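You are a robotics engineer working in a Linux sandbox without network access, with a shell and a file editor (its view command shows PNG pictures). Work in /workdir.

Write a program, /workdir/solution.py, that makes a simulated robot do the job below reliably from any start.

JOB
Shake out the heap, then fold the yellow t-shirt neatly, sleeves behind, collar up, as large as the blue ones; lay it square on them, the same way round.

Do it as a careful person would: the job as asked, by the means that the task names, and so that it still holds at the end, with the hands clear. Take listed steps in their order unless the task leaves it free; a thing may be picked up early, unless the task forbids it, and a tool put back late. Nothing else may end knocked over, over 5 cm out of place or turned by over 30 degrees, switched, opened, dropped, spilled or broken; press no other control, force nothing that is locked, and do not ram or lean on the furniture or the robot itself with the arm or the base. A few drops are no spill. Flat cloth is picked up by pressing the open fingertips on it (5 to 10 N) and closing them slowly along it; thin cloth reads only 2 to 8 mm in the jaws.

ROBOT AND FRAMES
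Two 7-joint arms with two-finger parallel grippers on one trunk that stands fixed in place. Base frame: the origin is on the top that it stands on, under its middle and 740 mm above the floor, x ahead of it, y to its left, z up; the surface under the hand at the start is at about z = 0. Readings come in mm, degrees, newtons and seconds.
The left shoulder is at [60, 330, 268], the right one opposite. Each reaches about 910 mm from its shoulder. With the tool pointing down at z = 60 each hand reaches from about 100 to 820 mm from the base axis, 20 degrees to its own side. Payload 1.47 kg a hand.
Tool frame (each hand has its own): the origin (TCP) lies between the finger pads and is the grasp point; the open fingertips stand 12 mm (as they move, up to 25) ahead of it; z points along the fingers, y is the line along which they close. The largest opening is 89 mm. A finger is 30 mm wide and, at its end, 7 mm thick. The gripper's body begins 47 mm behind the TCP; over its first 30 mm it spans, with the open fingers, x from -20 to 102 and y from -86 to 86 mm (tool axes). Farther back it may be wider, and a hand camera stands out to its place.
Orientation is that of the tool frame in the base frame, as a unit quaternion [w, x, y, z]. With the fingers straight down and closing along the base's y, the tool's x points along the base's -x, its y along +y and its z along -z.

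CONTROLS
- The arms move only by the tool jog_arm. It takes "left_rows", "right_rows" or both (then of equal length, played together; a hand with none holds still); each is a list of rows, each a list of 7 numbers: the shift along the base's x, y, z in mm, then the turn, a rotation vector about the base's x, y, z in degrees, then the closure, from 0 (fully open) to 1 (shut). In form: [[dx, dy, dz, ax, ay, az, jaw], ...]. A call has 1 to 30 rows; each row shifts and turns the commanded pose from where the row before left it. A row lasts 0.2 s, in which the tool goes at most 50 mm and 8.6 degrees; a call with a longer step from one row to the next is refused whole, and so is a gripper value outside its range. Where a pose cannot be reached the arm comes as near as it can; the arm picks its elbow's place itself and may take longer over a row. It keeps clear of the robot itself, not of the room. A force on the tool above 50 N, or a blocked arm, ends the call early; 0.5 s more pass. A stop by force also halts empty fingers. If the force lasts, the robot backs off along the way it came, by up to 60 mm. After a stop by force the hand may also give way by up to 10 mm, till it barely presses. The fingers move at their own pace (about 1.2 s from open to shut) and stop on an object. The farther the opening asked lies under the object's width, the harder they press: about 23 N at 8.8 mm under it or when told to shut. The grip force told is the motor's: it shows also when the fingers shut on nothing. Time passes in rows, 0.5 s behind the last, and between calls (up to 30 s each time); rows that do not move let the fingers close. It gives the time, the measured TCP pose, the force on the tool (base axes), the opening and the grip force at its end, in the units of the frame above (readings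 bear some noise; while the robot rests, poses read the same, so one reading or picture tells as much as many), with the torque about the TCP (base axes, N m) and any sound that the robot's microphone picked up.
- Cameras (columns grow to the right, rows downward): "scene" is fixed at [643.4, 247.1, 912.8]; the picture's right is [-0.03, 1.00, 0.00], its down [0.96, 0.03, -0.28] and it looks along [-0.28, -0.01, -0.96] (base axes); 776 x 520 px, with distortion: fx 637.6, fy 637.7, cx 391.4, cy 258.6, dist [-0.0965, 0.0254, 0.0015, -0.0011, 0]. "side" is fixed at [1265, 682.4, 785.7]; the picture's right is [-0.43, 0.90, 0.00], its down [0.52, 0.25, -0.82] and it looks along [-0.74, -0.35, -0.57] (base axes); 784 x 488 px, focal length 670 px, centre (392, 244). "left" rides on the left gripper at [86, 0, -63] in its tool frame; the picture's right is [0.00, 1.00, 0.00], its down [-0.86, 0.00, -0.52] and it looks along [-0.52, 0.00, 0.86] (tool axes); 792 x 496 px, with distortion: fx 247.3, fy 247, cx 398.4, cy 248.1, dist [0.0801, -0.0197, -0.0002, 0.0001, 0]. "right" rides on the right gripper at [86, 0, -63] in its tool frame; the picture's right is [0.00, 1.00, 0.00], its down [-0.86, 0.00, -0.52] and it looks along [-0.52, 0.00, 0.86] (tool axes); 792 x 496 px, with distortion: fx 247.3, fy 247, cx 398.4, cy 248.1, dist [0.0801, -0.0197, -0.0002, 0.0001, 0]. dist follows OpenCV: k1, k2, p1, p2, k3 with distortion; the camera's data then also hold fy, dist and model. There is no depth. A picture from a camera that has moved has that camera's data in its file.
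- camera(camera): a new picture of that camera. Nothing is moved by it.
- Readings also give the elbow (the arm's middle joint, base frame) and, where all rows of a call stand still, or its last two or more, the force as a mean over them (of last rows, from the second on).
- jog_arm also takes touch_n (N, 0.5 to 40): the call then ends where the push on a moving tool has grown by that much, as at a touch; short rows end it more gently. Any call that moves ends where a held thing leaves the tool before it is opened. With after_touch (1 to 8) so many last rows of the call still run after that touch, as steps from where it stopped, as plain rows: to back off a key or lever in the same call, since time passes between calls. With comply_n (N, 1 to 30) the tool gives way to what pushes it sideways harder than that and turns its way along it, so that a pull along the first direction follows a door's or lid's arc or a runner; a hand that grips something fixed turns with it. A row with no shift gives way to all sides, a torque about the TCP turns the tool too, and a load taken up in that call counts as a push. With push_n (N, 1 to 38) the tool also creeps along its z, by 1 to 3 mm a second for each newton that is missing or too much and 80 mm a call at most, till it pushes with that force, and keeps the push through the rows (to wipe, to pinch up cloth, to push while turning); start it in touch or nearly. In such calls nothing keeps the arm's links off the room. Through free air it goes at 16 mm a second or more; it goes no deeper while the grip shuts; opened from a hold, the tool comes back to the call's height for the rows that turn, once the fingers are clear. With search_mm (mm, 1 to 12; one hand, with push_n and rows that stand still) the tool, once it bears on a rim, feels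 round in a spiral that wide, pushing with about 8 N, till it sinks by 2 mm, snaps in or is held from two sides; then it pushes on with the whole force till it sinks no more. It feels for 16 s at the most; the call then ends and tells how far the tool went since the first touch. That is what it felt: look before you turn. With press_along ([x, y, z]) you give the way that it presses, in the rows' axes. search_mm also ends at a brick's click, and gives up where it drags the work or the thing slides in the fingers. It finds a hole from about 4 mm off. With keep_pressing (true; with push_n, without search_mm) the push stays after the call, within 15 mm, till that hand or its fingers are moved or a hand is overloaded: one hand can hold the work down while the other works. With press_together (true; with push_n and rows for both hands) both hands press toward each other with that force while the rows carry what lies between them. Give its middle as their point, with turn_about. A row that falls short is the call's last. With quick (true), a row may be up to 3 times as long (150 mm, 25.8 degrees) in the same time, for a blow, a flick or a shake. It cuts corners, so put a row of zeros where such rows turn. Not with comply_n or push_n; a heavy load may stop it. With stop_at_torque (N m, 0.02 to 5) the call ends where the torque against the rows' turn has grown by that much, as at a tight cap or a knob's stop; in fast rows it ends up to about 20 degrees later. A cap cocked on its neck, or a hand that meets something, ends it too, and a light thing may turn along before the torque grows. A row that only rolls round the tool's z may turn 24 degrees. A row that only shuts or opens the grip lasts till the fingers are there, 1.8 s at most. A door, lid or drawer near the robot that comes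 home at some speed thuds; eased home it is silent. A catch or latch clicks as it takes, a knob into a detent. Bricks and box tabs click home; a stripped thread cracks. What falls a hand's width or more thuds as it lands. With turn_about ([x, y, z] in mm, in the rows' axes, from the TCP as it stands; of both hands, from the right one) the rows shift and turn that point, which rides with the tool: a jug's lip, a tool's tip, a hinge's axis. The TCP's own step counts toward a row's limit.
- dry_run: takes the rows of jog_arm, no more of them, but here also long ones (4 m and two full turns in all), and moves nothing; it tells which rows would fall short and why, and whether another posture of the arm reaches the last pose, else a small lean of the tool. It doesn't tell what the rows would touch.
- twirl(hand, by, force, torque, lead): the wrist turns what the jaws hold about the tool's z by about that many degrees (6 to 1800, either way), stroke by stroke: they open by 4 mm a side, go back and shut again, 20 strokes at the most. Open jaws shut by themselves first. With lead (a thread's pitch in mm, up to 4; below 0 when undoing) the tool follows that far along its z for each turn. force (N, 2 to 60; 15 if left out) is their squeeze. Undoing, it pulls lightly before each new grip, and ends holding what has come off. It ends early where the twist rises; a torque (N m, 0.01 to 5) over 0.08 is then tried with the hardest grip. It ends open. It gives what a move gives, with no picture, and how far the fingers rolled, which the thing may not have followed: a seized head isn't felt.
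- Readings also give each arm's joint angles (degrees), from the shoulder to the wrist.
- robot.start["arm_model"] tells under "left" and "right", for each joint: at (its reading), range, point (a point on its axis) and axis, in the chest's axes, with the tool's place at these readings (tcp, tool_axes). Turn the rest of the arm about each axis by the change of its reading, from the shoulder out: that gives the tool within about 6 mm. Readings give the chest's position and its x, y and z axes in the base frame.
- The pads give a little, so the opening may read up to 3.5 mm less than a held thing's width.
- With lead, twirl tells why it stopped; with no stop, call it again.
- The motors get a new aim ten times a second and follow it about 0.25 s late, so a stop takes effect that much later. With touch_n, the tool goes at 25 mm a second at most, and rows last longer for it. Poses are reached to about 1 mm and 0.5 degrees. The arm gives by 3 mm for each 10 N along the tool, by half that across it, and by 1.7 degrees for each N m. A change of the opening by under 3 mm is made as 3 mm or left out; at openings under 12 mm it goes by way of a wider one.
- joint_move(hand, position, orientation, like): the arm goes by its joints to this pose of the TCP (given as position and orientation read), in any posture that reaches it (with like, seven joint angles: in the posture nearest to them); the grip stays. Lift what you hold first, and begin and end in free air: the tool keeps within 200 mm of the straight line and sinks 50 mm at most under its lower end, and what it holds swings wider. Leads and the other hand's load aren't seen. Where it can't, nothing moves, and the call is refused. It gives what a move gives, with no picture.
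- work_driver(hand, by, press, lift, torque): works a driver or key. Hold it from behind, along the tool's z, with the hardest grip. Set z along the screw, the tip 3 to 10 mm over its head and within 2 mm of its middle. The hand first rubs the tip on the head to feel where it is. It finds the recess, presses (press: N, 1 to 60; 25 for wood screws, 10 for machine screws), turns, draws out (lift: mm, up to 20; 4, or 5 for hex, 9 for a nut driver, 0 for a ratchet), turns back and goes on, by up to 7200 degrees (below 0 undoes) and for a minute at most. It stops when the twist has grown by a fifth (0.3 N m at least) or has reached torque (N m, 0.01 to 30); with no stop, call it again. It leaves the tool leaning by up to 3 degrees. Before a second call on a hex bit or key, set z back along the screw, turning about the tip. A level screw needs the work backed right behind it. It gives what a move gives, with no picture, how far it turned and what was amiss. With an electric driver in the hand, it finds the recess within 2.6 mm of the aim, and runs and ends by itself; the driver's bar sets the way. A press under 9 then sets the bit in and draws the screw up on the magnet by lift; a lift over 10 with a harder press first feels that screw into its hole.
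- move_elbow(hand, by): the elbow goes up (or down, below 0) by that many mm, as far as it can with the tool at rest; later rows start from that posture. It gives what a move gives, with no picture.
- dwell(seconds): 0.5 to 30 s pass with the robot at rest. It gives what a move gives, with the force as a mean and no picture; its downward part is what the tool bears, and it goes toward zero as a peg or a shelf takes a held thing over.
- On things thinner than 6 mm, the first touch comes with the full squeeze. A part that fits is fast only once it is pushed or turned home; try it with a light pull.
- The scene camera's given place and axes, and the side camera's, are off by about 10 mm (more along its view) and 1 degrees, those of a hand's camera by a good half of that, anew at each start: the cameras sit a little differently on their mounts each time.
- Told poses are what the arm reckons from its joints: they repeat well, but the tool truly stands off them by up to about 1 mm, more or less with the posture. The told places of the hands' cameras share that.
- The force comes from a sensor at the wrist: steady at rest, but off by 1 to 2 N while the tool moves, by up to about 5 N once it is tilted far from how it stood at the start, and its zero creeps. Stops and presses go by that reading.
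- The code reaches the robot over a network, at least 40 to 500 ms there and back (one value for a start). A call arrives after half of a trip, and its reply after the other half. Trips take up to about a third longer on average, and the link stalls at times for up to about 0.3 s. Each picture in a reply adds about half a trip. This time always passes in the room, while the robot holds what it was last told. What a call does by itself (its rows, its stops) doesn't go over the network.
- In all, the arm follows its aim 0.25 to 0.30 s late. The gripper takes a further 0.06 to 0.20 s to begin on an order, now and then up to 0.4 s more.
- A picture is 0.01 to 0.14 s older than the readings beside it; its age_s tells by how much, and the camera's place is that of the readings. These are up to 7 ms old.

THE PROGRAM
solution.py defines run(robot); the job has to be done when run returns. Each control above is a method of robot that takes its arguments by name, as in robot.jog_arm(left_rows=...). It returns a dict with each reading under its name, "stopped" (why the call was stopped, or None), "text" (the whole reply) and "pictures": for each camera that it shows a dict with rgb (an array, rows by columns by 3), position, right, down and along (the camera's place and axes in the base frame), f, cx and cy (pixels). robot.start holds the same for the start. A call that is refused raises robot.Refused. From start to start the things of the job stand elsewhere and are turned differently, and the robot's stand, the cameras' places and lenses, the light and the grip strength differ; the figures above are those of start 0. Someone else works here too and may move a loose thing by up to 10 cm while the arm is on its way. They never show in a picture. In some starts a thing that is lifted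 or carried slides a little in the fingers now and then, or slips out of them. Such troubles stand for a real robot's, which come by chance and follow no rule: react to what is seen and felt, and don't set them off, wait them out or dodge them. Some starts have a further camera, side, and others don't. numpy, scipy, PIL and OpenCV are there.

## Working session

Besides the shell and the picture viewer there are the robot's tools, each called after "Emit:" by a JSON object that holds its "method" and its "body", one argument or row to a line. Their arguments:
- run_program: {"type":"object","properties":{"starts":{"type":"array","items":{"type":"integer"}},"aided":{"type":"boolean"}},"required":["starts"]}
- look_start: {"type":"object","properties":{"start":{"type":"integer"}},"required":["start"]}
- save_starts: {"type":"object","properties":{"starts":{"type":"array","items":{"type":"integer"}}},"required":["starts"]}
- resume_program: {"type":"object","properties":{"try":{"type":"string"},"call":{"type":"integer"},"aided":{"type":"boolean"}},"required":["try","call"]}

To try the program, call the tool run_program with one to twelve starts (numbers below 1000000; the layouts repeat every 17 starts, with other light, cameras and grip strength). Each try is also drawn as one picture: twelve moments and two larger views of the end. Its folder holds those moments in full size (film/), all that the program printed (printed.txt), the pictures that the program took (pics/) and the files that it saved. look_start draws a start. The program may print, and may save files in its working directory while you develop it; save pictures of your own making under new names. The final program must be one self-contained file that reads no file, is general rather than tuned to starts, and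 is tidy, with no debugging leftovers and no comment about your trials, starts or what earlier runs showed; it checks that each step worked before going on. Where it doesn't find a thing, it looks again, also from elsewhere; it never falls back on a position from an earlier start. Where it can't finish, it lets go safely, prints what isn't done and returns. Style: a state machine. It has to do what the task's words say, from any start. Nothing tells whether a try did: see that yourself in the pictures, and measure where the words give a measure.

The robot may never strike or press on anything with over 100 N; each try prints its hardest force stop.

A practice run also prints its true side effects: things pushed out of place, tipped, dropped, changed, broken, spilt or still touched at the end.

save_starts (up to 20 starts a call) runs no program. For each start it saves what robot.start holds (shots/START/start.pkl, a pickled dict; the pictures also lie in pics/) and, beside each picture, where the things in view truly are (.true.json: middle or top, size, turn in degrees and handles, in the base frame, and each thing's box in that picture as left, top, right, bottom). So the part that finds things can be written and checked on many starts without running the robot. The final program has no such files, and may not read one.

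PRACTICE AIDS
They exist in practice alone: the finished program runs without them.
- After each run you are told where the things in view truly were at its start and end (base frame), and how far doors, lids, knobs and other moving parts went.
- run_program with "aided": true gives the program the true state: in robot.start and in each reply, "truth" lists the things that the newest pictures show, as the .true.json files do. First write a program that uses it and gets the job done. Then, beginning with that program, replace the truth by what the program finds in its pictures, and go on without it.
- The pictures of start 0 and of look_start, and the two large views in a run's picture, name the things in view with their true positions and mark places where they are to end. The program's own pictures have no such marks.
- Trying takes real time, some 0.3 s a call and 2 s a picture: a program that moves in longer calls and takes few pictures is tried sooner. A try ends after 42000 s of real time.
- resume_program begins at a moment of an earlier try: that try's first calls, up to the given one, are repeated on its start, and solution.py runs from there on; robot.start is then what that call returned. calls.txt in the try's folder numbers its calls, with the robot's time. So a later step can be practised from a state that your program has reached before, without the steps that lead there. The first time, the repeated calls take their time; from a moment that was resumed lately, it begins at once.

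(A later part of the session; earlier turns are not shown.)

```bash
cd /workdir; cat src/b_arm.py src/d_sight.py
```

```text
# ---------------------------------------------------------------- the arms and the room

# Spheres round the right arm standing upright: link, place from the shoulder, radius. The left is its mirror image.
LINK_SPHERES = np.array([
    (0, 0, 0, -225, 54), (0, 0, 0, -150, 46), (0, 0, 0, -70, 46), (0, 0, 15, 0, 50),
    (1, 0, 75, 0, 52), (1, 0, 80, 65, 50), (1, 0, 65, 135, 52), (1, 0, 0, 155, 48),
    (2, 10, 0, 225, 48), (2, 52, 15, 293, 48), (2, 52, -30, 293, 48),
    (3, 52, -80, 293, 48), (3, 15, -80, 345, 48), (3, -25, -60, 390, 48), (3, -25, 0, 400, 47),
    (4, -25, 0, 470, 44), (4, -25, -50, 555, 40), (4, -25, -55, 635, 42),
    (5, -25, 0, 635, 45), (5, -101, 0, 625, 48), (5, -101, 0, 700, 46)], float)
# A hand's place is that of its shut fingertips, this far ahead of the TCP.
TIP = 25.0
# Spheres round the gripper and its camera, in tool axes from the fingertips.
TOOL_SPHERES = np.array([(0, 0, -155, 52), (0, 0, -110, 48), (0, 52, -73, 30), (0, -52, -73, 30),
                         (86, 0, -88, 24), (-45, 0, -115, 25), (0, 0, -35, 22)], float)
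RADII = np.r_[LINK_SPHERES[:, 4], TOOL_SPHERES[:, 3]]
SHOULDER, WRIST, GRIPPER = 8, 17, len(LINK_SPHERES)   # where these parts end or begin among the spheres
POLE = [((0, 0, 0), (0, 0, 60), 50), ((45, 0, 100), (-100, 0, 100), 32),
        ((-5, 0, 120), (-160, 0, 780), 24), ((-110, -25, 825), (-110, 25, 825), 75)]
TUCKED = np.array([0, -42, 0, 156, 0, 66, 0])     # joint angles with the arm drawn in
TABLE_LENGTH, TABLE_DEPTH = 1430.0, 810.0
SHELF_DEPTH, SHELF_HEIGHT, SHELF_MARGIN = 300.0, 678.0, 30.0


class Arm:
    """Kinematics of one arm, for many postures at once (radians)."""

    def __init__(self, model, chest, mirrored):
        self.at = np.radians(model["at"])
        self.limits = np.radians(model["range"])
        self.points = np.array(model["point"]) + chest
        self.axes = unit(model["axis"])
        self.base = at_height(self.points[0], 0)
        self.tool = Rotation.from_matrix(np.array(model["tool_axes"]).T).as_matrix()
        self.tip = np.array(model["tcp"]) + chest + TIP * self.tool[:, 2]
        self.cross = np.array([np.cross(np.eye(3), a) for a in self.axes])
        self.cross2 = self.cross @ self.cross
        turns, shifts = self.chain(np.zeros((1, 7)))
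        link = LINK_SPHERES[:, 0].astype(int)
        upright = self.points[0] + LINK_SPHERES[:, 1:4] * [1, -1 if mirrored else 1, 1]
        self.link = np.r_[link, np.full(len(TOOL_SPHERES), 6)]
        self.centres = np.r_[np.einsum("sab,sa->sb", turns[0, link], upright - shifts[0, link]),
                             self.tip + TOOL_SPHERES[:, :3] @ self.tool.T]

    def chain(self, q):
        d = (q - self.at)[..., None, None]
        turns = np.eye(3) + np.sin(d) * self.cross + (1 - np.cos(d)) * self.cross2
        shifts = self.points[..., None] - turns @ self.points[..., None]
        for j in range(1, 7):
            shifts[:, j] = shifts[:, j - 1] + turns[:, j - 1] @ shifts[:, j]
            turns[:, j] = turns[:, j - 1] @ turns[:, j]
        return turns, shifts[..., 0]

    def pose(self, q):
        turns, shifts = self.chain(q)
        return turns[:, 6] @ self.tip + shifts[:, 6], turns[:, 6] @ self.tool

    def spheres(self, q):
        turns, shifts = self.chain(q)
        return np.einsum("nsab,sb->nsa", turns[:, self.link], self.centres) + shifts[:, self.link]

    def follow(self, q, position, frame, steps):
        """Go toward tool poses with the least joint motion, as the arm's controller does. Also gives the miss."""
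        for _ in range(steps):
            turns, shifts = self.chain(q)
            tip = turns[:, 6] @ self.tip + shifts[:, 6]
            axes = (turns @ self.axes[..., None])[..., 0]
            levers = tip[:, None] - (turns @ self.points[..., None])[..., 0] - shifts
            jacobian = np.concatenate([np.cross(axes, levers), 200 * axes], 2)
            m = frame @ np.swapaxes(turns[:, 6] @ self.tool, 1, 2)
            twist = np.stack([m[:, 2, 1] - m[:, 1, 2], m[:, 0, 2] - m[:, 2, 0], m[:, 1, 0] - m[:, 0, 1]], 1) / 2
            angle = np.arctan2(norm(twist), (np.einsum("nii->n", m) - 1) / 2)
            error = np.c_[position - tip, 200 * unit(twist) * angle[:, None]]
            gram = np.swapaxes(jacobian, 1, 2) @ jacobian + 30 * np.eye(6)
            dq = (jacobian @ np.linalg.solve(gram, error[..., None]))[..., 0]
            dq *= np.minimum(1, 0.5 / np.maximum(np.abs(dq).max(1), 1e-9))[:, None]
            q = np.clip(q + dq, self.limits[:, 0], self.limits[:, 1])
        return q, norm(error)

    def postures(self, position, frame, swivel):
        """An elbow-up posture for each tool pose, with the elbow swung out by about so much. Also gives the miss."""
        wrist = position - 272 * frame[:, :, 2] - self.points[0]
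        around = np.arctan2(wrist[:, 1], wrist[:, 0])
        reach = np.clip(norm(wrist) - 50, 120, 620)
        hand = self.axes[0, 2]
        q = np.zeros((len(position), 7))
        q[:, 2] = swivel
        q[:, 0] = hand * around - 0.7 * q[:, 2]
        q[:, 3] = 0.4 + np.arccos((reach ** 2 - 298 ** 2 - 351 ** 2) / (2 * 298 * 351))
        q[:, 1] = np.arctan2(norm(wrist[:, :2]), wrist[:, 2]) - 0.5 * q[:, 3]
        q[:, 5] = np.pi - q[:, 1] - q[:, 3]
        twist = turn_between(self.pose(q)[1], frame)
        q[:, 6] = -hand * twist[:, 2]
        return self.follow(np.clip(q, self.limits[:, 0], self.limits[:, 1]), position, frame, 14)


class Room:
    """The table, with a wall and shelves along one side, a wall at one end and a fan off the other."""

    def __init__(self, angle, end, wall):
        self.axes = np.array([heading(angle), heading(angle + 90), UP])   # to the free end, to the wall, up
        self.end, self.wall = end, wall
        self.pile = None

    def on_table(self, points):
        """How far inside the table's outline the points lie."""
        u, v = points @ self.axes[0] - self.end, points @ self.axes[1] - self.wall
        return np.minimum(np.minimum(-u, u + TABLE_LENGTH), np.minimum(-v, v + TABLE_DEPTH))

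    def from_walls(self, points):
        return np.minimum(self.wall - points @ self.axes[1], points @ self.axes[0] - self.end + TABLE_LENGTH)

    def ground(self, points):
        """The height at which cloth would lie at these points: it drapes down from the pile."""
        if self.pile is None:
            return 0 * points[..., 0]
        return self.pile.height * np.clip(0.85 - self.pile.outside(points) / 50, 0, 1)

    def gaps(self, centres):
        """The gap between each sphere of an arm and the nearest fixed thing."""
        u, v, z = np.moveaxis(centres @ self.axes.T - [self.end, self.wall, 0], -1, 0)
        beside, below = np.maximum(-SHELF_DEPTH - v, 0), np.maximum(SHELF_HEIGHT - z, 0)
        shelf = np.sqrt(beside ** 2 + below ** 2 + np.maximum(u - 10, 0) ** 2)
        along = np.maximum(np.minimum(np.abs(u + 215), np.abs(u + TABLE_LENGTH - 215)) - 25, 0)
        bracket = np.sqrt(along ** 2 + np.maximum(-255 - v, 0) ** 2 + np.maximum(SHELF_HEIGHT - 25 - z, 0) ** 2)
        fan = np.sqrt((u - 470) ** 2 + (v + 420) ** 2 + (z - 250) ** 2) - 260
        gap = np.minimum.reduce([shelf - SHELF_MARGIN, bracket - SHELF_MARGIN / 2, fan, -v, u + TABLE_LENGTH])
        for a, b, radius in POLE:
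            gap = np.minimum(gap, segment_distance(centres, a, b) - radius)
        floor = np.hypot(z - self.ground(centres), np.minimum(self.on_table(centres), 0))
        gap[..., SHOULDER:-1] = np.minimum(gap, floor + 12)[..., SHOULDER:-1]
        return gap - RADII


def sphere_gaps(a, a_radii, b, b_radii):
    """For each sphere of a, the gap to the nearest of b."""
    squares = (a * a).sum(-1)[..., None] + (b * b).sum(-1)[..., None, :] - 2 * a @ np.swapaxes(b, -1, -2)
    return (np.sqrt(np.maximum(squares, 0)) - b_radii).min(-1) - a_radii


def easy_lean(away):
    """How far the tool had best lean outward at points this far from its arm's foot: more where high or far."""
    radius, z = norm(away[..., :2]), away[..., 2]
    return np.maximum(np.clip((z - 200) * 0.22, 0, 75) * np.clip((radius - 220) / 250, 0, 1),
                      np.clip((np.hypot(radius, 0.5 * z) - 660) * 0.27, 0, 70))


class Planner:
    """Finds postures and paths that keep the arms off the room, the pole and each other."""

    def __init__(self, arms, room):
        self.arms, self.room = arms, room
        self.rng = np.random.default_rng(0)
        # What stays of an arm wherever it is moved aside: its column and the room round its shoulder.
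        rank = np.arange(len(RADII))
        column = np.where(rank[:, None] < 4, UP * (45 + 70 * rank[:, None]),
                          55 * heading(60.0 * rank) + UP * (270 + 60 * ((rank[:, None] - 4) // 6)))
        self.columns = {hand: arm.base + column for hand, arm in arms.items()}

    def clearance(self, hand, q, others=None):
        """The least gap in each posture; others are the other arm's spheres."""
        centres = self.arms[hand].spheres(q)
        gap = self.room.gaps(centres)[:, 4:].min(1)
        own = sphere_gaps(centres[:, WRIST:], RADII[WRIST:], centres[:, :SHOULDER + 1], RADII[:SHOULDER + 1])
        gap = np.minimum(gap, own.min(1) + 5)
        if others is not None:
            gap = np.minimum(gap, sphere_gaps(centres, RADII, others, RADII).min(1))
        return gap

    def strain(self, hand, q, miss, others=None):
        """Under 1 for a posture with room to spare, over 10 for one that will not do."""
        limits = self.arms[hand].limits
        spare = np.degrees(np.minimum(q - limits[:, 0], limits[:, 1] - q)).min(1)
        gap = self.clearance(hand, q, others)
        return (np.maximum(40 - gap, 0) / 9) ** 2 + (np.maximum(10 - spare, 0) / 2.5) ** 2 + np.maximum(miss - 3, 0)

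    def roll(self, hand, q, positions, frames, others=None):
        """Follow key poses (paths, keys, ...) from postures q. Gives the worst strain and the postures at the keys."""
        arm = self.arms[hand]
        worst = np.zeros(len(q))
        visited = [q]
        for k in range(1, positions.shape[1]):
            shift, turn = positions[:, k] - positions[:, k - 1], turn_between(frames[:, k - 1], frames[:, k])
            parts = int(np.clip(max(np.median(norm(shift)) / 70, np.median(norm(turn)) / 0.3), 0, 7)) + 1
            for t in np.arange(1, parts + 1) / parts:
                q, miss = arm.follow(q, positions[:, k - 1] + t * shift, spin(t * turn) @ frames[:, k - 1], 3)
                near = others if others is None or others.ndim == 2 else others[k - 1] + t * (others[k] - others[k - 1])
                worst = np.maximum(worst, self.strain(hand, q, miss, near))
            visited.append(q)
        return worst, np.stack(visited, 1)

    def shape(self, hand, keys, others, rounds=7, count=72):
        """Choose the tool's frames along a path, within what each key allows, and the posture to begin in."""
        arm = self.arms[hand]
        positions = np.array([key.position for key in keys])
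        yaws = np.array([key.yaw for key in keys])
        loose = np.array([[key.roll, key.pitch, key.swing] for key in keys])
        wanted = np.array([key.frame() for key in keys])
        easy = easy_lean(positions - arm.base)[:, None] * heading(bearing(positions - arm.base) - 90)
        mean = np.clip(np.einsum("kab,ka->kb", tool_down(yaws), easy), -loose, loose)
        spread = np.minimum(loose, 50) * 0.5
        best = None
        for attempt in range(rounds):
            drift = self.rng.normal(size=(count, 1, 3)) * 0.7 + self.rng.normal(size=(count, len(keys), 3)) * 0.6
            drift[:8] = 0
            offsets = np.clip(mean + spread * drift, -loose, loose)
            if best is not None:
                offsets[0] = best[3]
            axes = np.radians(offsets[..., None, :]) * tool_down(yaws)
            frames = spin(axes[..., 2]) @ spin(axes[..., 0] + axes[..., 1]) @ wanted
            if best is None:
                q, miss = arm.postures(np.tile(positions[0], (count, 1)), frames[:, 0], 0.55 * self.rng.normal(size=count))
            else:
                q = best[2][0] + 0.25 * self.rng.normal(size=(count, 7)) * (np.arange(count) > 0)[:, None]
                q, miss = arm.follow(q, positions[0], frames[:, 0], 7)
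            worst, visited = self.roll(hand, q, np.tile(positions, (count, 1, 1)), frames, others)
            worst += np.maximum(miss - 3, 0)
            cost = (worst + 1.5 * ((offsets / np.maximum(loose, 1)) ** 2).mean(1).sum(1)
                    + 0.25 * np.abs(np.diff(visited, axis=1)).max(2).sum(1) + 0.3 * np.abs(visited[:, 0, 2]))
            order = np.argsort(cost)
            best = worst[order[0]], frames[order[0]], visited[order[0]], offsets[order[0]], cost[order[0]]
            mean = offsets[order[:8]].mean(0)
            spread = 0.5 * spread + 0.6 * offsets[order[:8]].std(0)
            if (attempt >= 2 and best[0] < 0.7) or (attempt >= 2 and best[0] > 400 / attempt):
                break
        return Course(hand, keys, best[1], best[2], best[0], best[4])

    def tucked(self, hand):
        """A posture with the arm drawn in and turned to where it has room."""
        q = np.radians(TUCKED + self.rng.normal(size=(12, 7)) * [50, 5, 5, 4, 5, 10, 30])
        return q[self.clearance(hand, q, self.columns[other(hand)]).argmax()]

    def route(self, hand, start, goal, others, floor):
        """Postures that lead from start to goal by straight joint moves, the hand staying above floor.
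        Among the postures tried on the way are some with the arm tucked in, to turn past the pole."""
        arm = self.arms[hand]
        ends = np.array([start, goal])
        at_ends = self.clearance(hand, ends, others)
        floor = min(floor, arm.pose(ends)[0][:, 2].min() - 15)

        def roomy(q):
            """Only near a tight start or goal may the arm be as tight as there."""
            least = (at_ends - 3 + 25 * np.abs(q[:, None] - ends).max(2)).min(1)
            return self.clearance(hand, q, others) > np.minimum(least, 22)

        def free(a, b):
            q = (a[:, None] + np.linspace(0, 1, 22)[:, None] * (b - a)[:, None]).reshape(-1, 7)
            ok = roomy(q) & (arm.pose(q)[0][:, 2] > floor)
            return ok.reshape(len(a), -1).all(1)

        if free(ends[:1], ends[1:])[0]:
            return [goal]
        trees = [[[start]], [[goal]]]
        for attempt in range(14):
            mix = self.rng.uniform(-0.1, 1.1, size=(150, 7))
            via = start + mix * (goal - start) + self.rng.normal(size=(150, 7)) * (0.2 + 0.06 * attempt)
            if attempt:
                via[:60, 1:6] = np.radians(TUCKED[1:6] + self.rng.normal(size=(60, 5)) * [12, 12, 9, 15, 20])
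                via[:30, 0] = ends[np.arange(30) % 2, 0] + 0.15 * self.rng.normal(size=30)
            via = np.clip(via, arm.limits[:, 0] + 0.1, arm.limits[:, 1] - 0.1)
            via = via[roomy(via)]
            if not len(via):
                continue
            links = []
            for tree in trees:
< truncated lines 268-323 >
...           for t in np.linspace(0, 1, int(norm(np.subtract(b, a)) / radius) + 2)])


def tints(rgb, blur=0.8):
    """Warmth (yellow against blue), redness (red against green) and brightness of each pixel."""
    smooth = cv2.GaussianBlur(rgb.astype(np.float32), (0, 0), blur) + 3
    red, green, blue = np.moveaxis(np.log(smooth), -1, 0)
    return (red + green) / 2 - blue, red - green, smooth.mean(2)


def yellowness(rgb):
    """Above 0 on the yellow shirt."""
    warmth, redness, brightness = tints(rgb)
    least = 0.54 - 0.14 * np.clip((35 - brightness) / 20, 0, 1)
    return np.minimum(warmth - least, np.minimum(redness + 0.05, 0.3 + 0.2 * warmth - redness) * 3)


def blueness(rgb):
    """Above 0 on the blue shirts."""
    warmth, redness, _ = tints(rgb, 1.2)
    return np.minimum(-0.09 - warmth, -0.1 - redness)


def grey_warmth(warmth, redness, brightness):
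    """The warmth of grey things in a picture: the colder of its two peaks, grey and wood."""
    usable = (brightness > 45) & (brightness < 235) & (redness > -0.2)
    counts, edges = np.histogram(warmth[usable], bins=120, range=(-0.4, 0.8))
    counts, levels = np.sqrt(ndi.gaussian_filter1d(counts.astype(float), 2.5)), (edges[1:] + edges[:-1]) / 2
    wood = ndi.maximum_filter1d(np.r_[counts[27:], np.zeros(27)], 11)
    score = (counts + 0.05 * counts.max()) * (wood + 0.25 * counts.max()) * np.exp(-((levels - 0.04) / 0.3) ** 2)
    return levels[score.argmax()]


def find_room(views, bases):
    """Fit the table's outline to the wood in the views; the walls are where no veined floor shows beyond it."""
    step = 6
    line = np.arange(-1410, 1411, step)
    cells = np.stack([*np.meshgrid(line, line, indexing="ij"), np.zeros((len(line),) * 2)], -1)
    wood, plain, veins = np.zeros((3,) + cells.shape[:2], np.float32)
    for view in views:
        warmth, redness, brightness = tints(view.rgb, 1.2)
        warmth = warmth - grey_warmth(warmth, redness, brightness)
        telling = (brightness > 35) & (warmth > -0.2) & (warmth < 0.8) & (redness > -0.25)
        votes = np.where(telling, np.where(warmth > 0.135, 1, -1), 0).astype(np.float32)
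        shade = np.log(view.rgb.mean(2, dtype=np.float32) + 5)
        grain = np.abs(cv2.GaussianBlur(shade, (0, 0), 1.5) - cv2.GaussianBlur(shade, (0, 0), 4))
        grain = cv2.medianBlur(np.clip(grain * 3000, 0, 255).astype(np.uint8), 31).astype(np.float32)
        pixels = view.project(cells)
        votes = cv2.remap(votes, pixels, None, cv2.INTER_NEAREST) * (norm(cells - view.position) < 3 * view.position[2])
        wood += votes > 0
        plain += votes < 0
        veins += (votes < 0) * cv2.remap(grain, pixels, None, cv2.INTER_NEAREST)
    score = np.where(wood > 0, 1, np.where(plain > 0, -0.6, 0)).astype(np.float32)
    fits = []
    for angle in np.arange(180.0):
        turned = cv2.warpAffine(score, cv2.getRotationMatrix2D((len(line) // 2,) * 2, -angle, 1), score.shape)
        inside = cv2.boxFilter(turned, -1, (int(TABLE_DEPTH / step), int(TABLE_LENGTH / step)),
                               normalize=False, borderType=cv2.BORDER_CONSTANT)
        for base in bases:
            inside[np.abs(line - base @ heading(angle)) > TABLE_LENGTH / 2 - 30] = -1e8
            inside[:, np.abs(line - base @ heading(angle + 90)) > TABLE_DEPTH / 2 - 30] = -1e8
        i, j = np.unravel_index(inside.argmax(), inside.shape)
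        fits.append((inside[i, j], angle, line[i], line[j]))
    _, angle, middle_u, middle_v = max(fits)
    u, v = cells @ heading(angle) - middle_u, cells @ heading(angle + 90) - middle_v
    known = (plain > 0) & (wood == 0)

    def floor_share(beyond, beside):
        strip = known & (beyond > 30) & (beyond < 300) & beside
        return (veins[strip] > 25 * plain[strip]).sum() / (50 + strip.sum())

    side = np.sign(sum(s * (floor_share(s * u - TABLE_LENGTH / 2, np.abs(v) < 300)
                            - floor_share(s * v - TABLE_DEPTH / 2, np.abs(u) < TABLE_LENGTH / 2)) for s in (1, -1))) or 1
    return Room(angle - 180 * (side < 0), side * middle_u + TABLE_LENGTH / 2, side * middle_v + TABLE_DEPTH / 2)


def unhidden(eye, points, spheres):
    """Whether each point can be seen from the eye past the spheres (x, y, z, radius). Eyes may be many."""
    rays = points - eye[..., None, :]
    length = norm(rays)[..., None]
    centres = spheres[..., :3] - eye[..., None, :]
    along = rays @ np.swapaxes(centres, -1, -2) / length
    nearest = np.clip(along, 0, length)
    squares = (centres ** 2).sum(-1)[..., None, :] - 2 * along * nearest + nearest ** 2
    return (squares > spheres[..., None, :, 3] ** 2).all(-1)


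def with_radii(centres, radii):
    return np.concatenate([centres, np.broadcast_to(radii[:, None], centres.shape[:-1] + (1,))], -1)


def own_blinds(centres, position, frame):
    """The spheres of an arm that can stand before its own hand camera."""
    fingers = position[..., None, :] + FINGER_SPHERES[:, :3] @ np.swapaxes(frame, -1, -2)
    return np.concatenate([with_radii(centres[..., :WRIST, :], RADII[:WRIST] + 10),
                           with_radii(fingers, FINGER_SPHERES[:, 3])], -2)


class Grid:
    """Level cells; columns run along the base's x, rows along its y."""

    def __init__(self, origin, step):
        self.origin, self.step = origin, step

    def index(self, points):
        return (np.asarray(points)[..., :2] - self.origin[:2]) / self.step

    def place(self, indices):
        indices = np.asarray(indices, float)
        return np.concatenate([self.origin[:2] + indices * self.step, 0 * indices[..., :1]], -1)

    def at(self, values, points):
        column, row = np.moveaxis(self.index(points), -1, 0)
        found = ndi.map_coordinates(values, [np.ravel(row), np.ravel(column)], order=1, mode="nearest")
        return found.reshape(row.shape)


class Chart(Grid):
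    """A square as seen from above, put together from views, the most trusted first.
    What it shows is taken to lie at a height over the table or, if draped, over the table and the pile."""

    def __init__(self, centre, half, views, room, height, draped=True, step=2.0):
        super().__init__(at_height(centre, height) - [half, half, 0], step)
        line = np.arange(int(2 * half / step) // 5 * 5) * step
        self.cells = self.origin + np.stack([*np.meshgrid(line, line), np.zeros((len(line),) * 2)], -1)
        self.cells[..., 2] += draped * room.ground(self.cells)
        self.near_table = room.on_table(self.cells) > -70
        self.source = np.full(self.cells.shape[:2], -1)
        self.layers = []
        coarse = self.cells[2::5, 2::5]
        for index, view in enumerate(views):
            pixels = view.project(self.cells)
            clear = unhidden(view.position, coarse.reshape(-1, 3), view.blinds).reshape(coarse.shape[:2])
            if view.position[2] > SHELF_HEIGHT:
                for level in (SHELF_HEIGHT, min(SHELF_HEIGHT + 200, view.position[2])):
                    crossing = coarse + (view.position - coarse) * level / view.position[2]
                    clear &= crossing @ room.axes[1] < room.wall - SHELF_DEPTH - 15
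            seen = np.kron(clear, np.ones((5, 5), bool))
            seen &= view.holds(pixels)
            self.source[seen & (self.source < 0)] = index
            self.layers.append((view, pixels))

    def merged(self, measure, unknown=-1):
        """A measure of the pictures, laid out on the chart."""
        layers = [cv2.remap(measure(view.rgb), pixels, None, cv2.INTER_LINEAR) for view, pixels in self.layers]
        merged = np.full_like(layers[0], unknown)
        for index, values in enumerate(layers):
            merged[self.source == index] = values[self.source == index]
        return merged

    def outline(self, colour, least=4000.0):
        """The outline of the largest patch of a colour, or None."""
        mask = largest_patch((self.merged(colour) > 0) & self.near_table)
        return Outline(self, mask) if mask.sum() * self.step ** 2 > least else None

    def hidden(self, points):
        """Whether no view shows these points."""
        return self.at(np.pad(self.source[1:-1, 1:-1] < 0, 1, constant_values=True).astype(float), points) > 0


def largest_patch(mask):
    labels, count = ndi.label(ndi.binary_opening(mask, iterations=1))
    if not count:
        return np.zeros_like(mask)
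    return ndi.binary_fill_holes(labels == np.bincount(labels.ravel())[1:].argmax() + 1)


class Outline:
    """The outline of a patch on a grid: its rim in steps of about 8 mm, with the way inward at each."""

    def __init__(self, grid, mask):
        self.grid, self.mask = grid, mask
        self.area = mask.sum() * grid.step ** 2
        inner, outer = (cv2.distanceTransform(m.astype(np.uint8), cv2.DIST_L2, 5) for m in (mask, ~mask))
        self.depth = (inner - outer - mask + 0.5) * grid.step
        stride = int(8 / grid.step)
        self.points = grid.place(np.argwhere(mask[::stride, ::stride])[:, ::-1] * stride)
        self.centre = self.points.mean(0)
        contour = max(cv2.findContours(mask.astype(np.uint8), cv2.RETR_EXTERNAL, cv2.CHAIN_APPROX_NONE)[0], key=len)
        line = ndi.gaussian_filter1d(grid.place(contour[::-1, 0]), 3.5 / grid.step, axis=0, mode="wrap")
        line = np.r_[line, line[:1]]
        along = np.r_[0, np.cumsum(norm(np.diff(line, axis=0)))]
        steps = np.linspace(0, along[-1], max(int(along[-1] / 8), 8), endpoint=False)
        self.rim = np.stack([np.interp(steps, along, column) for column in line.T], 1)
        self.inward = np.cross(UP, unit(ndi.gaussian_filter1d(self.rim, 2.2, axis=0, order=1, mode="wrap")))

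    def inside(self, points):
        """How far inside the outline the points lie."""
        return self.grid.at(self.depth, points)

    def extent(self, start, direction):
        """How far the patch reaches from a point in a direction."""
        steps = np.arange(0, 400.0)
        return np.max(steps[self.inside(start + steps[:, None] * direction) > 0], initial=0)

    def box(self, eye=None, height=0.0):
        """The rectangle along the patch's four edges. An eye beyond an edge also sees the flank under it."""
        angle = cv2.minAreaRect(self.rim[:, :2].astype(np.float32))[2]
        for _ in range(3):
            frame, edges, slopes = Frame(self.centre, angle), [], []
            for outward in heading(angle + np.array([-90.0, 0, 90, 180])):
                out, along = (self.rim - frame.origin) @ outward, (self.rim - frame.origin) @ np.cross(UP, outward)
                on_edge = (out > 0) & (np.abs(along - (along.max() + along.min()) / 2) < 0.36 * np.ptp(along))
                edges.append(np.percentile(out[on_edge], 60))
                slopes.append(np.polyfit(along[on_edge], out[on_edge], 1)[0])
                if eye is not None:
                    edges[-1] -= max((eye - frame.origin) @ outward - edges[-1], 0) * height / eye[2]
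            angle -= np.degrees(np.median(slopes))
        right, top, left, bottom = edges
        return Box(frame.at([(right - left) / 2, (top - bottom) / 2]), frame.angle, [right + left, top + bottom], height)

    def features(self):
        """The shape as seen from each point of the rim, in that point's own axes."""
        count = len(self.rim)
        axes = np.stack([self.inward, np.cross(self.inward, UP)], 1)
        steps = np.array([2, 4, 7, 12, 20, 34])
        steps = np.r_[steps, -steps]
        neighbours = self.rim[(np.arange(count)[:, None] + steps) % count] - self.rim[:, None]
        neighbours = neighbours @ np.swapaxes(axes, 1, 2) / (4.0 * np.abs(steps)[:, None])
        radii = np.repeat([45.0, 95, 170, 270, 390], 9)
        fan = heading(np.outer([34, 30, 26, 20, 15], np.arange(-4, 5)).ravel())[:, :2] * radii[:, None]
        around = np.tanh(self.inside(self.rim[:, None] + fan @ axes) / (0.3 * radii))
        middle = (axes @ (self.centre - self.rim)[..., None])[..., 0] / 120
        whole = np.tile([self.area / 4e4 - 2.7, count / 50 - 3.5], (count, 1))
        return np.c_[neighbours.reshape(count, -1), around, middle, whole].astype(np.float32)


# The right half of the flat shirt's outline, from the middle of the hem.
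HEM, ARMPIT, CUFF, SLEEVE_TIP = (170, 0), (170, 265), (206, 260), (262, 340)
SHOULDER_TIP, NECK_SIDE, NAPE = (149, 427), (54, 473), (0, 462)
LENGTH = NECK_SIDE[1]


def pattern(folds=None):
    """Points round the flat shirt. Folds tell for each side (1, -1) that is folded in how far out the fold lies."""
    halves = []
    for side in (1, -1):
        corners = [HEM, ARMPIT, CUFF, SLEEVE_TIP, SHOULDER_TIP]
        if folds and side in folds:
            corners = [(folds[side], 0), (folds[side], np.interp(folds[side], *zip(NECK_SIDE, SHOULDER_TIP)))]
        corners = np.array([(0, 0), *corners, NECK_SIDE, NAPE]) * [side, 1]
        halves += [np.linspace(a, b, int(norm(b - a) / 15) + 1, endpoint=False) for a, b in zip(corners, corners[1:])]
    return np.concatenate(halves)


def fit_pattern(outline, points, guesses):
    """The frame near one of the guesses in which the points lie best on the outline."""
    def depths(pose):
        return np.r_[outline.inside(Frame([pose[0], pose[1], 0], pose[2] / 3).at(points)), 0.3 * (pose - first)]

    fits = []
    for guess in guesses:
        pose = first = np.r_[guess.origin[:2], 3 * guess.angle]
        for scale in (40, 7):
            fit = least_squares(depths, pose, loss="cauchy", f_scale=scale, max_nfev=25,
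                                jac=lambda p: np.stack([depths(p + d) - depths(p - d) for d in np.eye(3)], 1) / 2)
            pose = fit.x
        fits.append((fit.cost, pose))
    pose = min(fits, key=lambda fit: fit[0])[1]
    return Frame([pose[0], pose[1], 0], pose[2] / 3)


def find_collar(views, frame, neck, height, play=24):
    """Look for the dark band of the front neckline under a point of the frame. Gives its contrast and its shift."""
    arc = np.radians(np.arange(-60, 61, 6.0))
    normal = np.stack([np.sin(arc), -np.cos(arc)], 1)
    shifts = np.stack(np.meshgrid(*[np.arange(-play, play + 1, 2.0)] * 2), -1).reshape(-1, 2)
    best = (0.0, np.zeros(2))
    for view in views:
        probes = frame.at(neck + 70 * normal[::4]) + height * UP
        pixels = view.project(probes)
        if not (unhidden(view.position, probes, view.blinds).all() and view.holds(pixels).all()):
            continue
        shade = np.log(cv2.GaussianBlur(view.rgb.mean(2, dtype=np.float32), (0, 0), 1.1) + 5)
        for radius in (50, 58, 66):
            rings = [np.add(neck, [0, radius - 64]) + shifts[:, None] + (radius + d) * normal for d in (-11, 0, 11)]
            inner, band, outer = (cv2.remap(shade, view.project(frame.at(ring) + height * UP), None, cv2.INTER_LINEAR)
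                                  for ring in rings)
            contrast = np.clip(np.minimum(inner, outer) - band, -0.1, 0.12).mean(1)
            best = max(best, (contrast.max(), shifts[contrast.argmax()]), key=lambda found: found[0])
    return best
```

```bash
cd /workdir; cat src/e_moves.py
```

```text
# ---------------------------------------------------------------- moving the hands

PINCH_FORCE, TAUT = 7.0, 3.5
HOVER = 105.0
STEEPEST = 54.0             # the most that the tool may lean in a pinch


class Reach:
    """A coarse table of how hard it is for a hand to be at a place, with its best lean."""
    LEVELS = np.array([5, 140, 280, 420, 560, 700])
    LINE = np.arange(-960, 961, 40.0)

    def __init__(self, planner, hand):
        arm = planner.arms[hand]
        self.base = arm.base
        cells = np.stack(np.meshgrid(self.LINE, self.LINE, self.LEVELS, indexing="ij"), -1)
        near = (norm(cells[..., :2]) < 960) & (planner.room.on_table(cells + arm.base) > -330)
        away = cells[near]
        costs = np.full(len(away), 40.0)
        for extra, swivel in ((0, 0), (25, 0), (-25, 0), (0, 0.6), (0, -0.6), (0, 1.1), (0, -1.1)):
            hard = (costs > 2) & (norm(away) < (850 if swivel else 1200))
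            low, around = away[hard, 2] < 100, bearing(away[hard])
            lean = np.minimum(easy_lean(away[hard]) + extra, np.where(low, STEEPEST, 90))
            q, miss = arm.postures(away[hard] + arm.base, tool_down(around, lean, around), swivel)
            strain = planner.strain(hand, q, miss, planner.columns[other(hand)])
            costs[hard] = np.minimum(costs[hard], strain + (lean / np.where(low, 25, 70)) ** 2 + 2 * swivel ** 2)
        self.costs = np.full(near.shape, 40.0)
        self.costs[near] = np.minimum(costs + (np.maximum(240 - norm(away[:, :2]), 0) / 55) ** 2, 40)

    def cost(self, points):
        x, y, z = np.moveaxis(points - self.base, -1, 0)
        index = [(x - self.LINE[0]) / 40, (y - self.LINE[0]) / 40, np.interp(z, self.LEVELS, range(len(self.LEVELS)))]
        return ndi.map_coordinates(self.costs, np.reshape(index, (3, -1)), order=1, mode="nearest").reshape(x.shape)

    def path_cost(self, paths):
        """The worst cost along paths (..., stages, 3); the arm cannot sweep through the pole."""
        away = paths - self.base
        beside, beyond = away @ np.cross(UP, -self.base) > 0, away @ unit(-self.base) > norm(self.base) - 40
        swept = (beside[..., 1:] != beside[..., :-1]) & (beyond[..., 1:] | beyond[..., :-1])
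        return self.cost(paths).max(-1) + 40 * swept.any(-1)

    def bones(self, points):
        """Roughly where the arm is, from the upper arm to the gripper, with its hand at these points."""
        away, shoulder = points - self.base, self.base + 268 * UP
        lean = np.radians(easy_lean(away))[..., None]
        back = np.cos(lean) * UP - np.sin(lean) * unit(away * [1, 1, 0])
        wrist = points + 272 * back
        span = wrist - shoulder
        rise = np.sqrt(np.maximum(345 ** 2 - norm(span) ** 2 / 4, 0))[..., None]
        elbow = shoulder + 0.46 * span + rise * unit(UP - unit(span) * unit(span)[..., 2:])
        return np.stack([(shoulder + elbow) / 2, elbow, (2 * elbow + wrist) / 3, (elbow + 2 * wrist) / 3, wrist,
                         points + 170 * back, points + 70 * back], -2)


class Grip:
    """A pinch near an edge: the point under the inner finger, which stays where it is, and the way out to the edge."""

    def __init__(self, held, outward, opening, play=10.0):
        self.held, self.outward, self.opening, self.play = held, unit(at_height(outward, 0)), opening, play
        self.middle = self.held + self.outward * opening / 2

    def yaws(self, base):
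        """The tool's yaws that close the jaws across the edge, the easier first. A tool that has to lean
        far must close across its lean instead, so that both fingers touch."""
        radial = bearing(self.held - base)
        turn = wrap(2 * (bearing(self.outward) + 90 - radial)) / 2
        allowed = np.interp(easy_lean(self.middle - base), [3, 15, 35], [90, 45, 12])
        if allowed < 90:
            return [radial + np.clip(turn, -allowed, allowed)]
        return [radial + turn, radial + turn - np.copysign(180, turn)]

    def keys(self, yaw, base):
        pitch = min(22 + easy_lean(self.middle - base), STEEPEST)
        return [Key(self.middle + UP * HOVER, yaw, 12, pitch + 10, self.play + 10), Key(self.middle, yaw, 0, pitch, self.play)]


def lean_apart(keys):
    """Where two hands come close, point their fingers toward each other so that the wrists have room."""
    for pair in zip(*keys.values()) if len(keys) == 2 else ():
        for key, partner in (pair, pair[::-1]):
            toward = (partner.position - key.position) * [1, 1, 0]
            lean = np.clip((230 - norm(toward)) / 5, 0, 18) * unit(toward)
            key.lean = key.lean + (lean if key.roll else (lean @ heading(key.yaw)) * heading(key.yaw))


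class Handler:
    """Moves the hands about, looks with them, pinches cloth and lets it go."""

    def __init__(self, body, room):
        self.body, self.room = body, room
        self.planner = Planner(body.arms, room)
        self.rng = self.planner.rng
        self.reach = {hand: Reach(self.planner, hand) for hand in HANDS}
        self.bases = {hand: arm.base for hand, arm in body.arms.items()}
        self.posts = [(np.zeros(3), 46.0)] + [(base, 52.0) for base in self.bases.values()]
        self.stance = None      # the postures of the last look

    def free(self, points, overlap=0.0):
        """How far the points lie from the walls and the robot's feet, and from the table's edges and the pile,
        which they may overlap by so much."""
        gaps = [norm((points - post)[..., :2]) - radius - 12 for post, radius in self.posts]
        return np.minimum.reduce(gaps + [self.room.from_walls(points), self.room.on_table(points) + 0.7 * overlap,
                                         self.room.pile.outside(points) + overlap])

    def pair_cost(self, left, right):
        """How hard it is for the two hands to go along these paths (..., stages, 3) without the arms meeting."""
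        cost = np.array(self.reach["left"].path_cost(left) + self.reach["right"].path_cost(right))
        near = cost < 40
        left, right = self.reach["left"].bones(left[near]), self.reach["right"].bones(right[near])
        cost[near] += (np.maximum(175 - sphere_gaps(left, 0, right, 0).min((1, 2)), 0) / 20) ** 2
        return cost

    # ---- going about with empty hands

    def steps(self, goals):
        """Joint moves that bring the hands to these postures in turn; where they block each other, one steps aside."""
        body, planner = self.body, self.planner

        def orders():
            yield list(goals.items())
            yield list(goals.items())[::-1]
            for hand in HANDS * 3:
                busy = np.linspace(body.posture(other(hand)), goals[other(hand)], 5)
                refuge = self.aside(hand, busy, False)
                if refuge is not None:
                    yield [(hand, refuge), (other(hand), goals[other(hand)]), (hand, goals[hand])]
            for hand, last in zip(HANDS * 4, np.repeat(HANDS * 2, 2)):
                yield [*((arm, planner.tucked(arm)) for arm in (hand, other(hand))),
                       *((arm, goals[arm]) for arm in (other(last), last))]

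        for order in orders():
            stands = {hand: body.posture(hand) for hand in HANDS}
            steps = []
            for hand, goal in order:
                if np.abs(goal - stands[hand]).max() < 0.02:
                    continue
                others = body.arms[other(hand)].spheres(stands[other(hand)][None])[0]
                clear = planner.clearance(hand, goal[None], others)[0] > 4
                route = planner.route(hand, stands[hand], goal, others, HOVER) if clear else None
                if route is None:
                    break
                steps += [(hand, posture) for posture in route]
                stands[hand] = goal
            else:
                return steps
        raise Trouble("there is no free way for the arms")

    def travel(self, goals):
        """Bring empty hands to these postures, planning anew where an arm comes out otherwise than asked."""
        goals = {**{hand: self.body.posture(hand) for hand in HANDS}, **goals}
        for _ in range(4):
            for hand, posture in self.steps(goals):
                self.body.swing(hand, posture)
                arrived = posture is goals[hand] or np.array_equal(posture, goals[hand])
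                if arrived:
                    goals[hand] = self.body.posture(hand)
                if np.abs(self.body.posture(hand) - posture).max() > 0.2:
                    break
            else:
                return
        raise Trouble("the arms do not take the postures asked")

    def resting(self, hand, count):
        """Postures in which an empty hand may wait, its present one first, and their misses."""
        arm, rng = self.body.arms[hand], self.rng
        around = rng.uniform(-150, 150, count)
        places = arm.base + heading(around) * rng.uniform(220, 500, (count, 1)) + UP * rng.uniform(180, 310, (count, 1))
        q, miss = arm.postures(places, tool_down(around + rng.uniform(-60, 60, count)), rng.normal(0, 0.3, count))
        q[0], miss[0] = self.body.posture(hand), 0
        return q, miss

    def aside(self, hand, postures, carrying=True):
        """A posture for an idle hand, clear of the other arm in these postures and of what hangs from it; or None."""
        arm, now = self.body.arms[hand], self.body.posture(hand)
        q, miss = self.resting(hand, 250)
        busy = self.body.arms[other(hand)].spheres(np.r_[postures, (postures[1:] + postures[:-1]) / 2])[:, 4:]
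        cloth = np.array([at_height(p, z) for p in busy[:, -1] for z in np.arange(0, p[2], 130)])
        centres = arm.spheres(q)[:, 4:]
        gap = sphere_gaps(centres, RADII[4:], busy.reshape(-1, 3), np.tile(RADII[4:], len(busy))).min(1)
        brush = sphere_gaps(centres, RADII[4:], cloth, 0).min(1) if carrying else np.inf
        strain = self.planner.strain(hand, q, miss)
        cost = strain + (np.maximum(70 - gap, 0) / 20) ** 2 + (np.maximum(150 - brush, 0) / 50) ** 2 + self.effort(now, q)
        cost[0] -= 1
        best = cost.argmin()
        return q[best] if gap[best] > 20 and strain[best] < 10 else None

    @staticmethod
    def effort(start, goals):
        """How far the postures are from the start; swinging the whole arm round counts most, above all past the pole."""
        past_pole = (goals[..., 0] + 0.7 * goals[..., 2] > 1.85) != (start[0] + 0.7 * start[2] > 1.85)
        return 0.5 * np.abs(goals - start).max(-1) + 0.8 * (goals[..., 0] - start[0]) ** 2 + 4 * past_pole

    def lookout(self, hand, points, weights, others, watcher=None):
        """A posture in which the hand's camera sees the most of the points, from as steeply above as can be."""
        arm, count = self.body.arms[hand], 260
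        middle = np.average(points, 0, weights + 1e-6)
        size = np.clip(norm(points - middle).max(), 170, 330)
        eyes = middle + self.rng.normal(size=(count, 3)) * [130, 130, 0]
        eyes += (arm.base - middle) * self.rng.uniform(0, 0.7, (count, 1)) ** 2
        eyes[:, 2] = size * self.rng.uniform(1.15, 1.9, count).clip(260 / size, 600 / size)
        level = tool_down(bearing(eyes - arm.base) + self.rng.uniform(-130, 130, count))
        aim = unit(middle + self.rng.normal(size=(count, 3)) * [40, 40, 0] - eyes)
        pivot = np.cross(level @ unit([-0.33, 0, 0.94]), aim)
        frames = spin(unit(pivot) * np.arcsin(norm(pivot))[:, None]) @ level
        places = eyes - frames @ CAMERA_PLACE
        q, miss = arm.postures(places, frames, self.rng.normal(0, 0.3, count))
        if watcher is not None:
            # The second arm may as well stay where it is, or step aside, if it cannot see more.
            q[:40], miss[:40] = self.resting(hand, 40)
            places[:40], frames[:40] = arm.pose(q[:40])
            eyes = places + frames @ CAMERA_PLACE
        centres = arm.spheres(q)
        local = (points - eyes[:, None]) @ frames @ CAMERA_AXES.T
        seen = (np.abs(local[..., 0]) < 1.35 * local[..., 2]) & (np.abs(local[..., 1]) < 0.9 * local[..., 2])
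        seen &= unhidden(eyes, points, own_blinds(centres, places, frames))
        seen &= unhidden(eyes, points, np.r_[POLE_SPHERES, with_radii(others, RADII + 12)])
        steep = np.abs(unit(eyes[:, None] - points)[..., 2])
        strain = self.planner.strain(hand, q, miss, others)
        cost = (strain + 100 * (strain > 5) + 0.5 * self.effort(self.body.posture(hand), q)
                + 12 * np.average(1 - seen * steep ** 1.5, 1, weights + 1e-6) + 30 * (places[:, 2] < 175))
        if watcher is not None:
            eye, watched = watcher
            cost += 25 * (~unhidden(np.tile(eye, (count, 1)), watched, with_radii(centres, RADII + 20))).mean(1)
        best = cost.argmin()
        return cost[best], q[best], eyes[best], seen[best]

    def view(self, camera):
        """A new picture, with the spheres that may hide things in it."""
        view = self.body.look(camera)
        view.blinds = np.concatenate([POLE_SPHERES] + [
            own_blinds(self.body.spheres(hand), *self.body.pose(hand)) if hand == camera
            else with_radii(self.body.spheres(hand), RADII + 14) for hand in HANDS])
        return view

    def survey(self, points):
        """Views of the points from both hands and from the scene camera, the best first."""
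        points = points[self.rng.permutation(len(points))[:90]]
        ones = np.ones(len(points))
        for _ in range(5):
            found = {hand: self.lookout(hand, points, ones, self.planner.columns[other(hand)]) for hand in HANDS}
            first = min(HANDS, key=lambda hand: found[hand][0])
            _, posture, eye, seen = found[first]
            others = self.body.arms[first].spheres(posture[None])[0]
            cost, second = self.lookout(other(first), points, ones + 5 * ~seen, others, (eye, points))[:2]
            if cost < 100:
                return self.views_from({other(first): second, first: posture})
        raise Trouble("the hands find no place to look from")

    def views_from(self, stance):
        """The views with the arms in these postures; that of the arm named last comes first."""
        self.travel(stance)
        self.stance = stance
        return [self.view(camera) for camera in (*reversed(stance), "scene")]

    # ---- pinching and carrying

    def plan(self, keys):
        """Courses along the keys of one hand or both, or None."""
        lean_apart(keys)
        for order in [list(keys), list(keys)[::-1]][:len(keys)]:
            courses, others = {}, self.planner.columns[other(order[0])]
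            if len(keys) == 2:
                others = np.array([np.r_[others[:GRIPPER], key.position + TOOL_SPHERES[:, :3] @ key.frame().T]
                                   for key in keys[order[1]]])
            for hand in order:
                courses[hand] = self.planner.shape(hand, keys[hand], others)
                if not courses[hand].ok:
                    break
                others = self.body.arms[hand].spheres(courses[hand].postures)
            else:
                return courses
            if len(courses) == 1:
                return None
        return None

    def plan_any(self, options, keys_for):
        """The best grips and courses among options, which hold a grip and its aim for each hand; or None."""
        found = []
        for option in options:
            grips = {hand: grip for hand, (grip, _) in option.items()}
            for yaws in itertools.product(*(grip.yaws(self.bases[hand]) for hand, grip in grips.items())):
                courses = self.plan({hand: keys_for(*option[hand], yaw, self.bases[hand]) for hand, yaw in zip(option, yaws)})
                if courses:
                    found.append((sum(course.cost for course in courses.values()), grips, courses))
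            if found:
                return min(found, key=lambda plan: plan[0])[1:]
        return None

    def hands_for(self, jobs):
        """Ways to give one or two jobs, each a grip and its aim, to the hands: the easier first, with its cost."""
        places = np.array([[grip.middle] for grip, _ in jobs])
        if len(jobs) == 1:
            ways = [(self.reach[hand].path_cost(places[0]), {hand: jobs[0]}) for hand in HANDS]
        else:
            ways = zip(self.pair_cost(places, places[::-1]), (dict(zip(HANDS, jobs)), dict(zip(HANDS, jobs[::-1]))))
        return sorted((way for way in ways if way[0] < 38), key=lambda way: way[0])

    def approach(self, courses):
        """Bring the hands to the courses' first key, and an idle one out of the way."""
        goals = {hand: course.postures[0] for hand, course in courses.items()}
        if len(courses) == 1:
            (hand, course), = courses.items()
            goals = {other(hand): self.aside(other(hand), course.postures), **goals}
            if goals[other(hand)] is None:
                raise Trouble("there is no place for the idle arm")
        self.travel(goals)
        if not self.can_follow(courses, 0):
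            raise Trouble("the arms cannot do the move from the postures they took")

    def can_follow(self, courses, first):
        """Whether the arms can go on from where they are through the courses' keys from this one on."""
        others = None
        for hand, course in courses.items():
            positions, frames = (np.r_[[now], keys[first:]] for now, keys in zip(self.body.pose(hand), (course.positions, course.frames)))
            strain, postures = self.planner.roll(hand, self.body.posture(hand)[None], positions[None], frames[None], others)
            if strain[0] > 14:
                return False
            others = self.body.arms[hand].spheres(postures[0])
        return True

    def pinch(self, grips, courses):
        """Come down to the courses' second key and pinch the cloth up."""
        down, openings = poses(courses, 1), {hand: grip.opening for hand, grip in grips.items()}
        near = {hand: (place + 42 * UP, frame) for hand, (place, frame) in down.items()}
        Rows(self.body, courses).to(near, 150, openings, 4).by(-34 * UP, 90).play()
        inward = {hand: frame[:, 1] * (frame[:, 1] @ (grips[hand].held - place)) * 0.8 for hand, (place, frame) in down.items()}
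        (Rows(self.body, courses).rest(3).by(inward, opening=7.0, least=5).by(0 * UP, opening=0.0)
         .play(push_n=PINCH_FORCE, press_along=[0, 0, -1]))
        self.check_hold(courses)

    def stretch(self, courses, key):
        """Move the hands apart toward a key till the cloth is taut, and narrow the courses to that span.
        If the arms cannot go on so close together, one of them lets go."""
        rows = Rows(self.body, courses)
        rows.by({hand: course.positions[key] - course.positions[key - 1] for hand, course in courses.items()}, 50)
        rows.play(touch_n=TAUT)
        span = norm(self.body.pose("left")[0] - self.body.pose("right")[0]) - 8 * bool(self.body.now["stopped"])
        planned = {hand: course.positions for hand, course in courses.items()}
        middle = sum(planned.values()) / 2
        for hand, course in courses.items():
            course.positions = middle + unit(planned[hand] - middle) * span / 2
        if not self.can_follow(courses, key):
            Rows(self.body, [min(HANDS, key=self.body.width)]).by(0 * UP, opening=40.0).play()
            for hand, course in courses.items():
                course.positions = planned[hand]

    def check_hold(self, hands):
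        for hand in hands:
            if self.body.width(hand) < 1.0:
                raise Trouble(f"the {hand} hand holds no cloth")

    def let_go(self, courses):
        """Open a little, stroke the pinched cloth flat on the way to the last key but one, and leave by the last."""
        gap = max(self.body.width(hand) for hand in courses) + 24
        (Rows(self.body, courses).by(0.6 * UP, opening=gap, least=2).by(0.4 * UP)
         .to(poses(courses, -2), 120).to(poses(courses, -1), 250).by(10 * UP, opening=WIDEST).play())

    def let_go_anywhere(self):
        """After a trouble: lower what hangs from the hands, open them and rise clear of the table."""
        body = self.body
        busy = [hand for hand in HANDS if body.opening[hand] < WIDEST - 5 or body.pose(hand)[0][2] < HOVER - 15]
        if not busy:
            return
        for lowering in (True, False):
            places = {hand: body.pose(hand)[0] for hand in busy}
            shifts = {hand: self.vertical(hand, HOVER + 25 - z if (z > HOVER + 25) == lowering else 0.0)
                      for hand, (_, _, z) in places.items()}
            if lowering:
                Rows(body, busy).by(shifts).by(3 * UP, opening=60.0, least=4).play()
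            else:
                Rows(body, busy).by(shifts, 150).by(3 * UP, opening=WIDEST, least=2).play()

    def vertical(self, hand, wanted):
        """As much of a shift straight up or down as the arm has room for."""
        place, frame = self.body.pose(hand)
        posture, others = self.body.posture(hand)[None], self.body.spheres(other(hand))
        allowed = max(self.planner.strain(hand, posture, 0, others)[0] + 2, 12)
        shares = np.linspace(0, 1, 6)
        positions = place + shares[:, None, None] * np.array([0 * UP, wanted * UP])
        worst = self.planner.roll(hand, np.repeat(posture, 6, 0), positions, np.tile(frame, (6, 2, 1, 1)), others)[0]
        return np.max(shares[worst < allowed], initial=0) * wanted * UP
```

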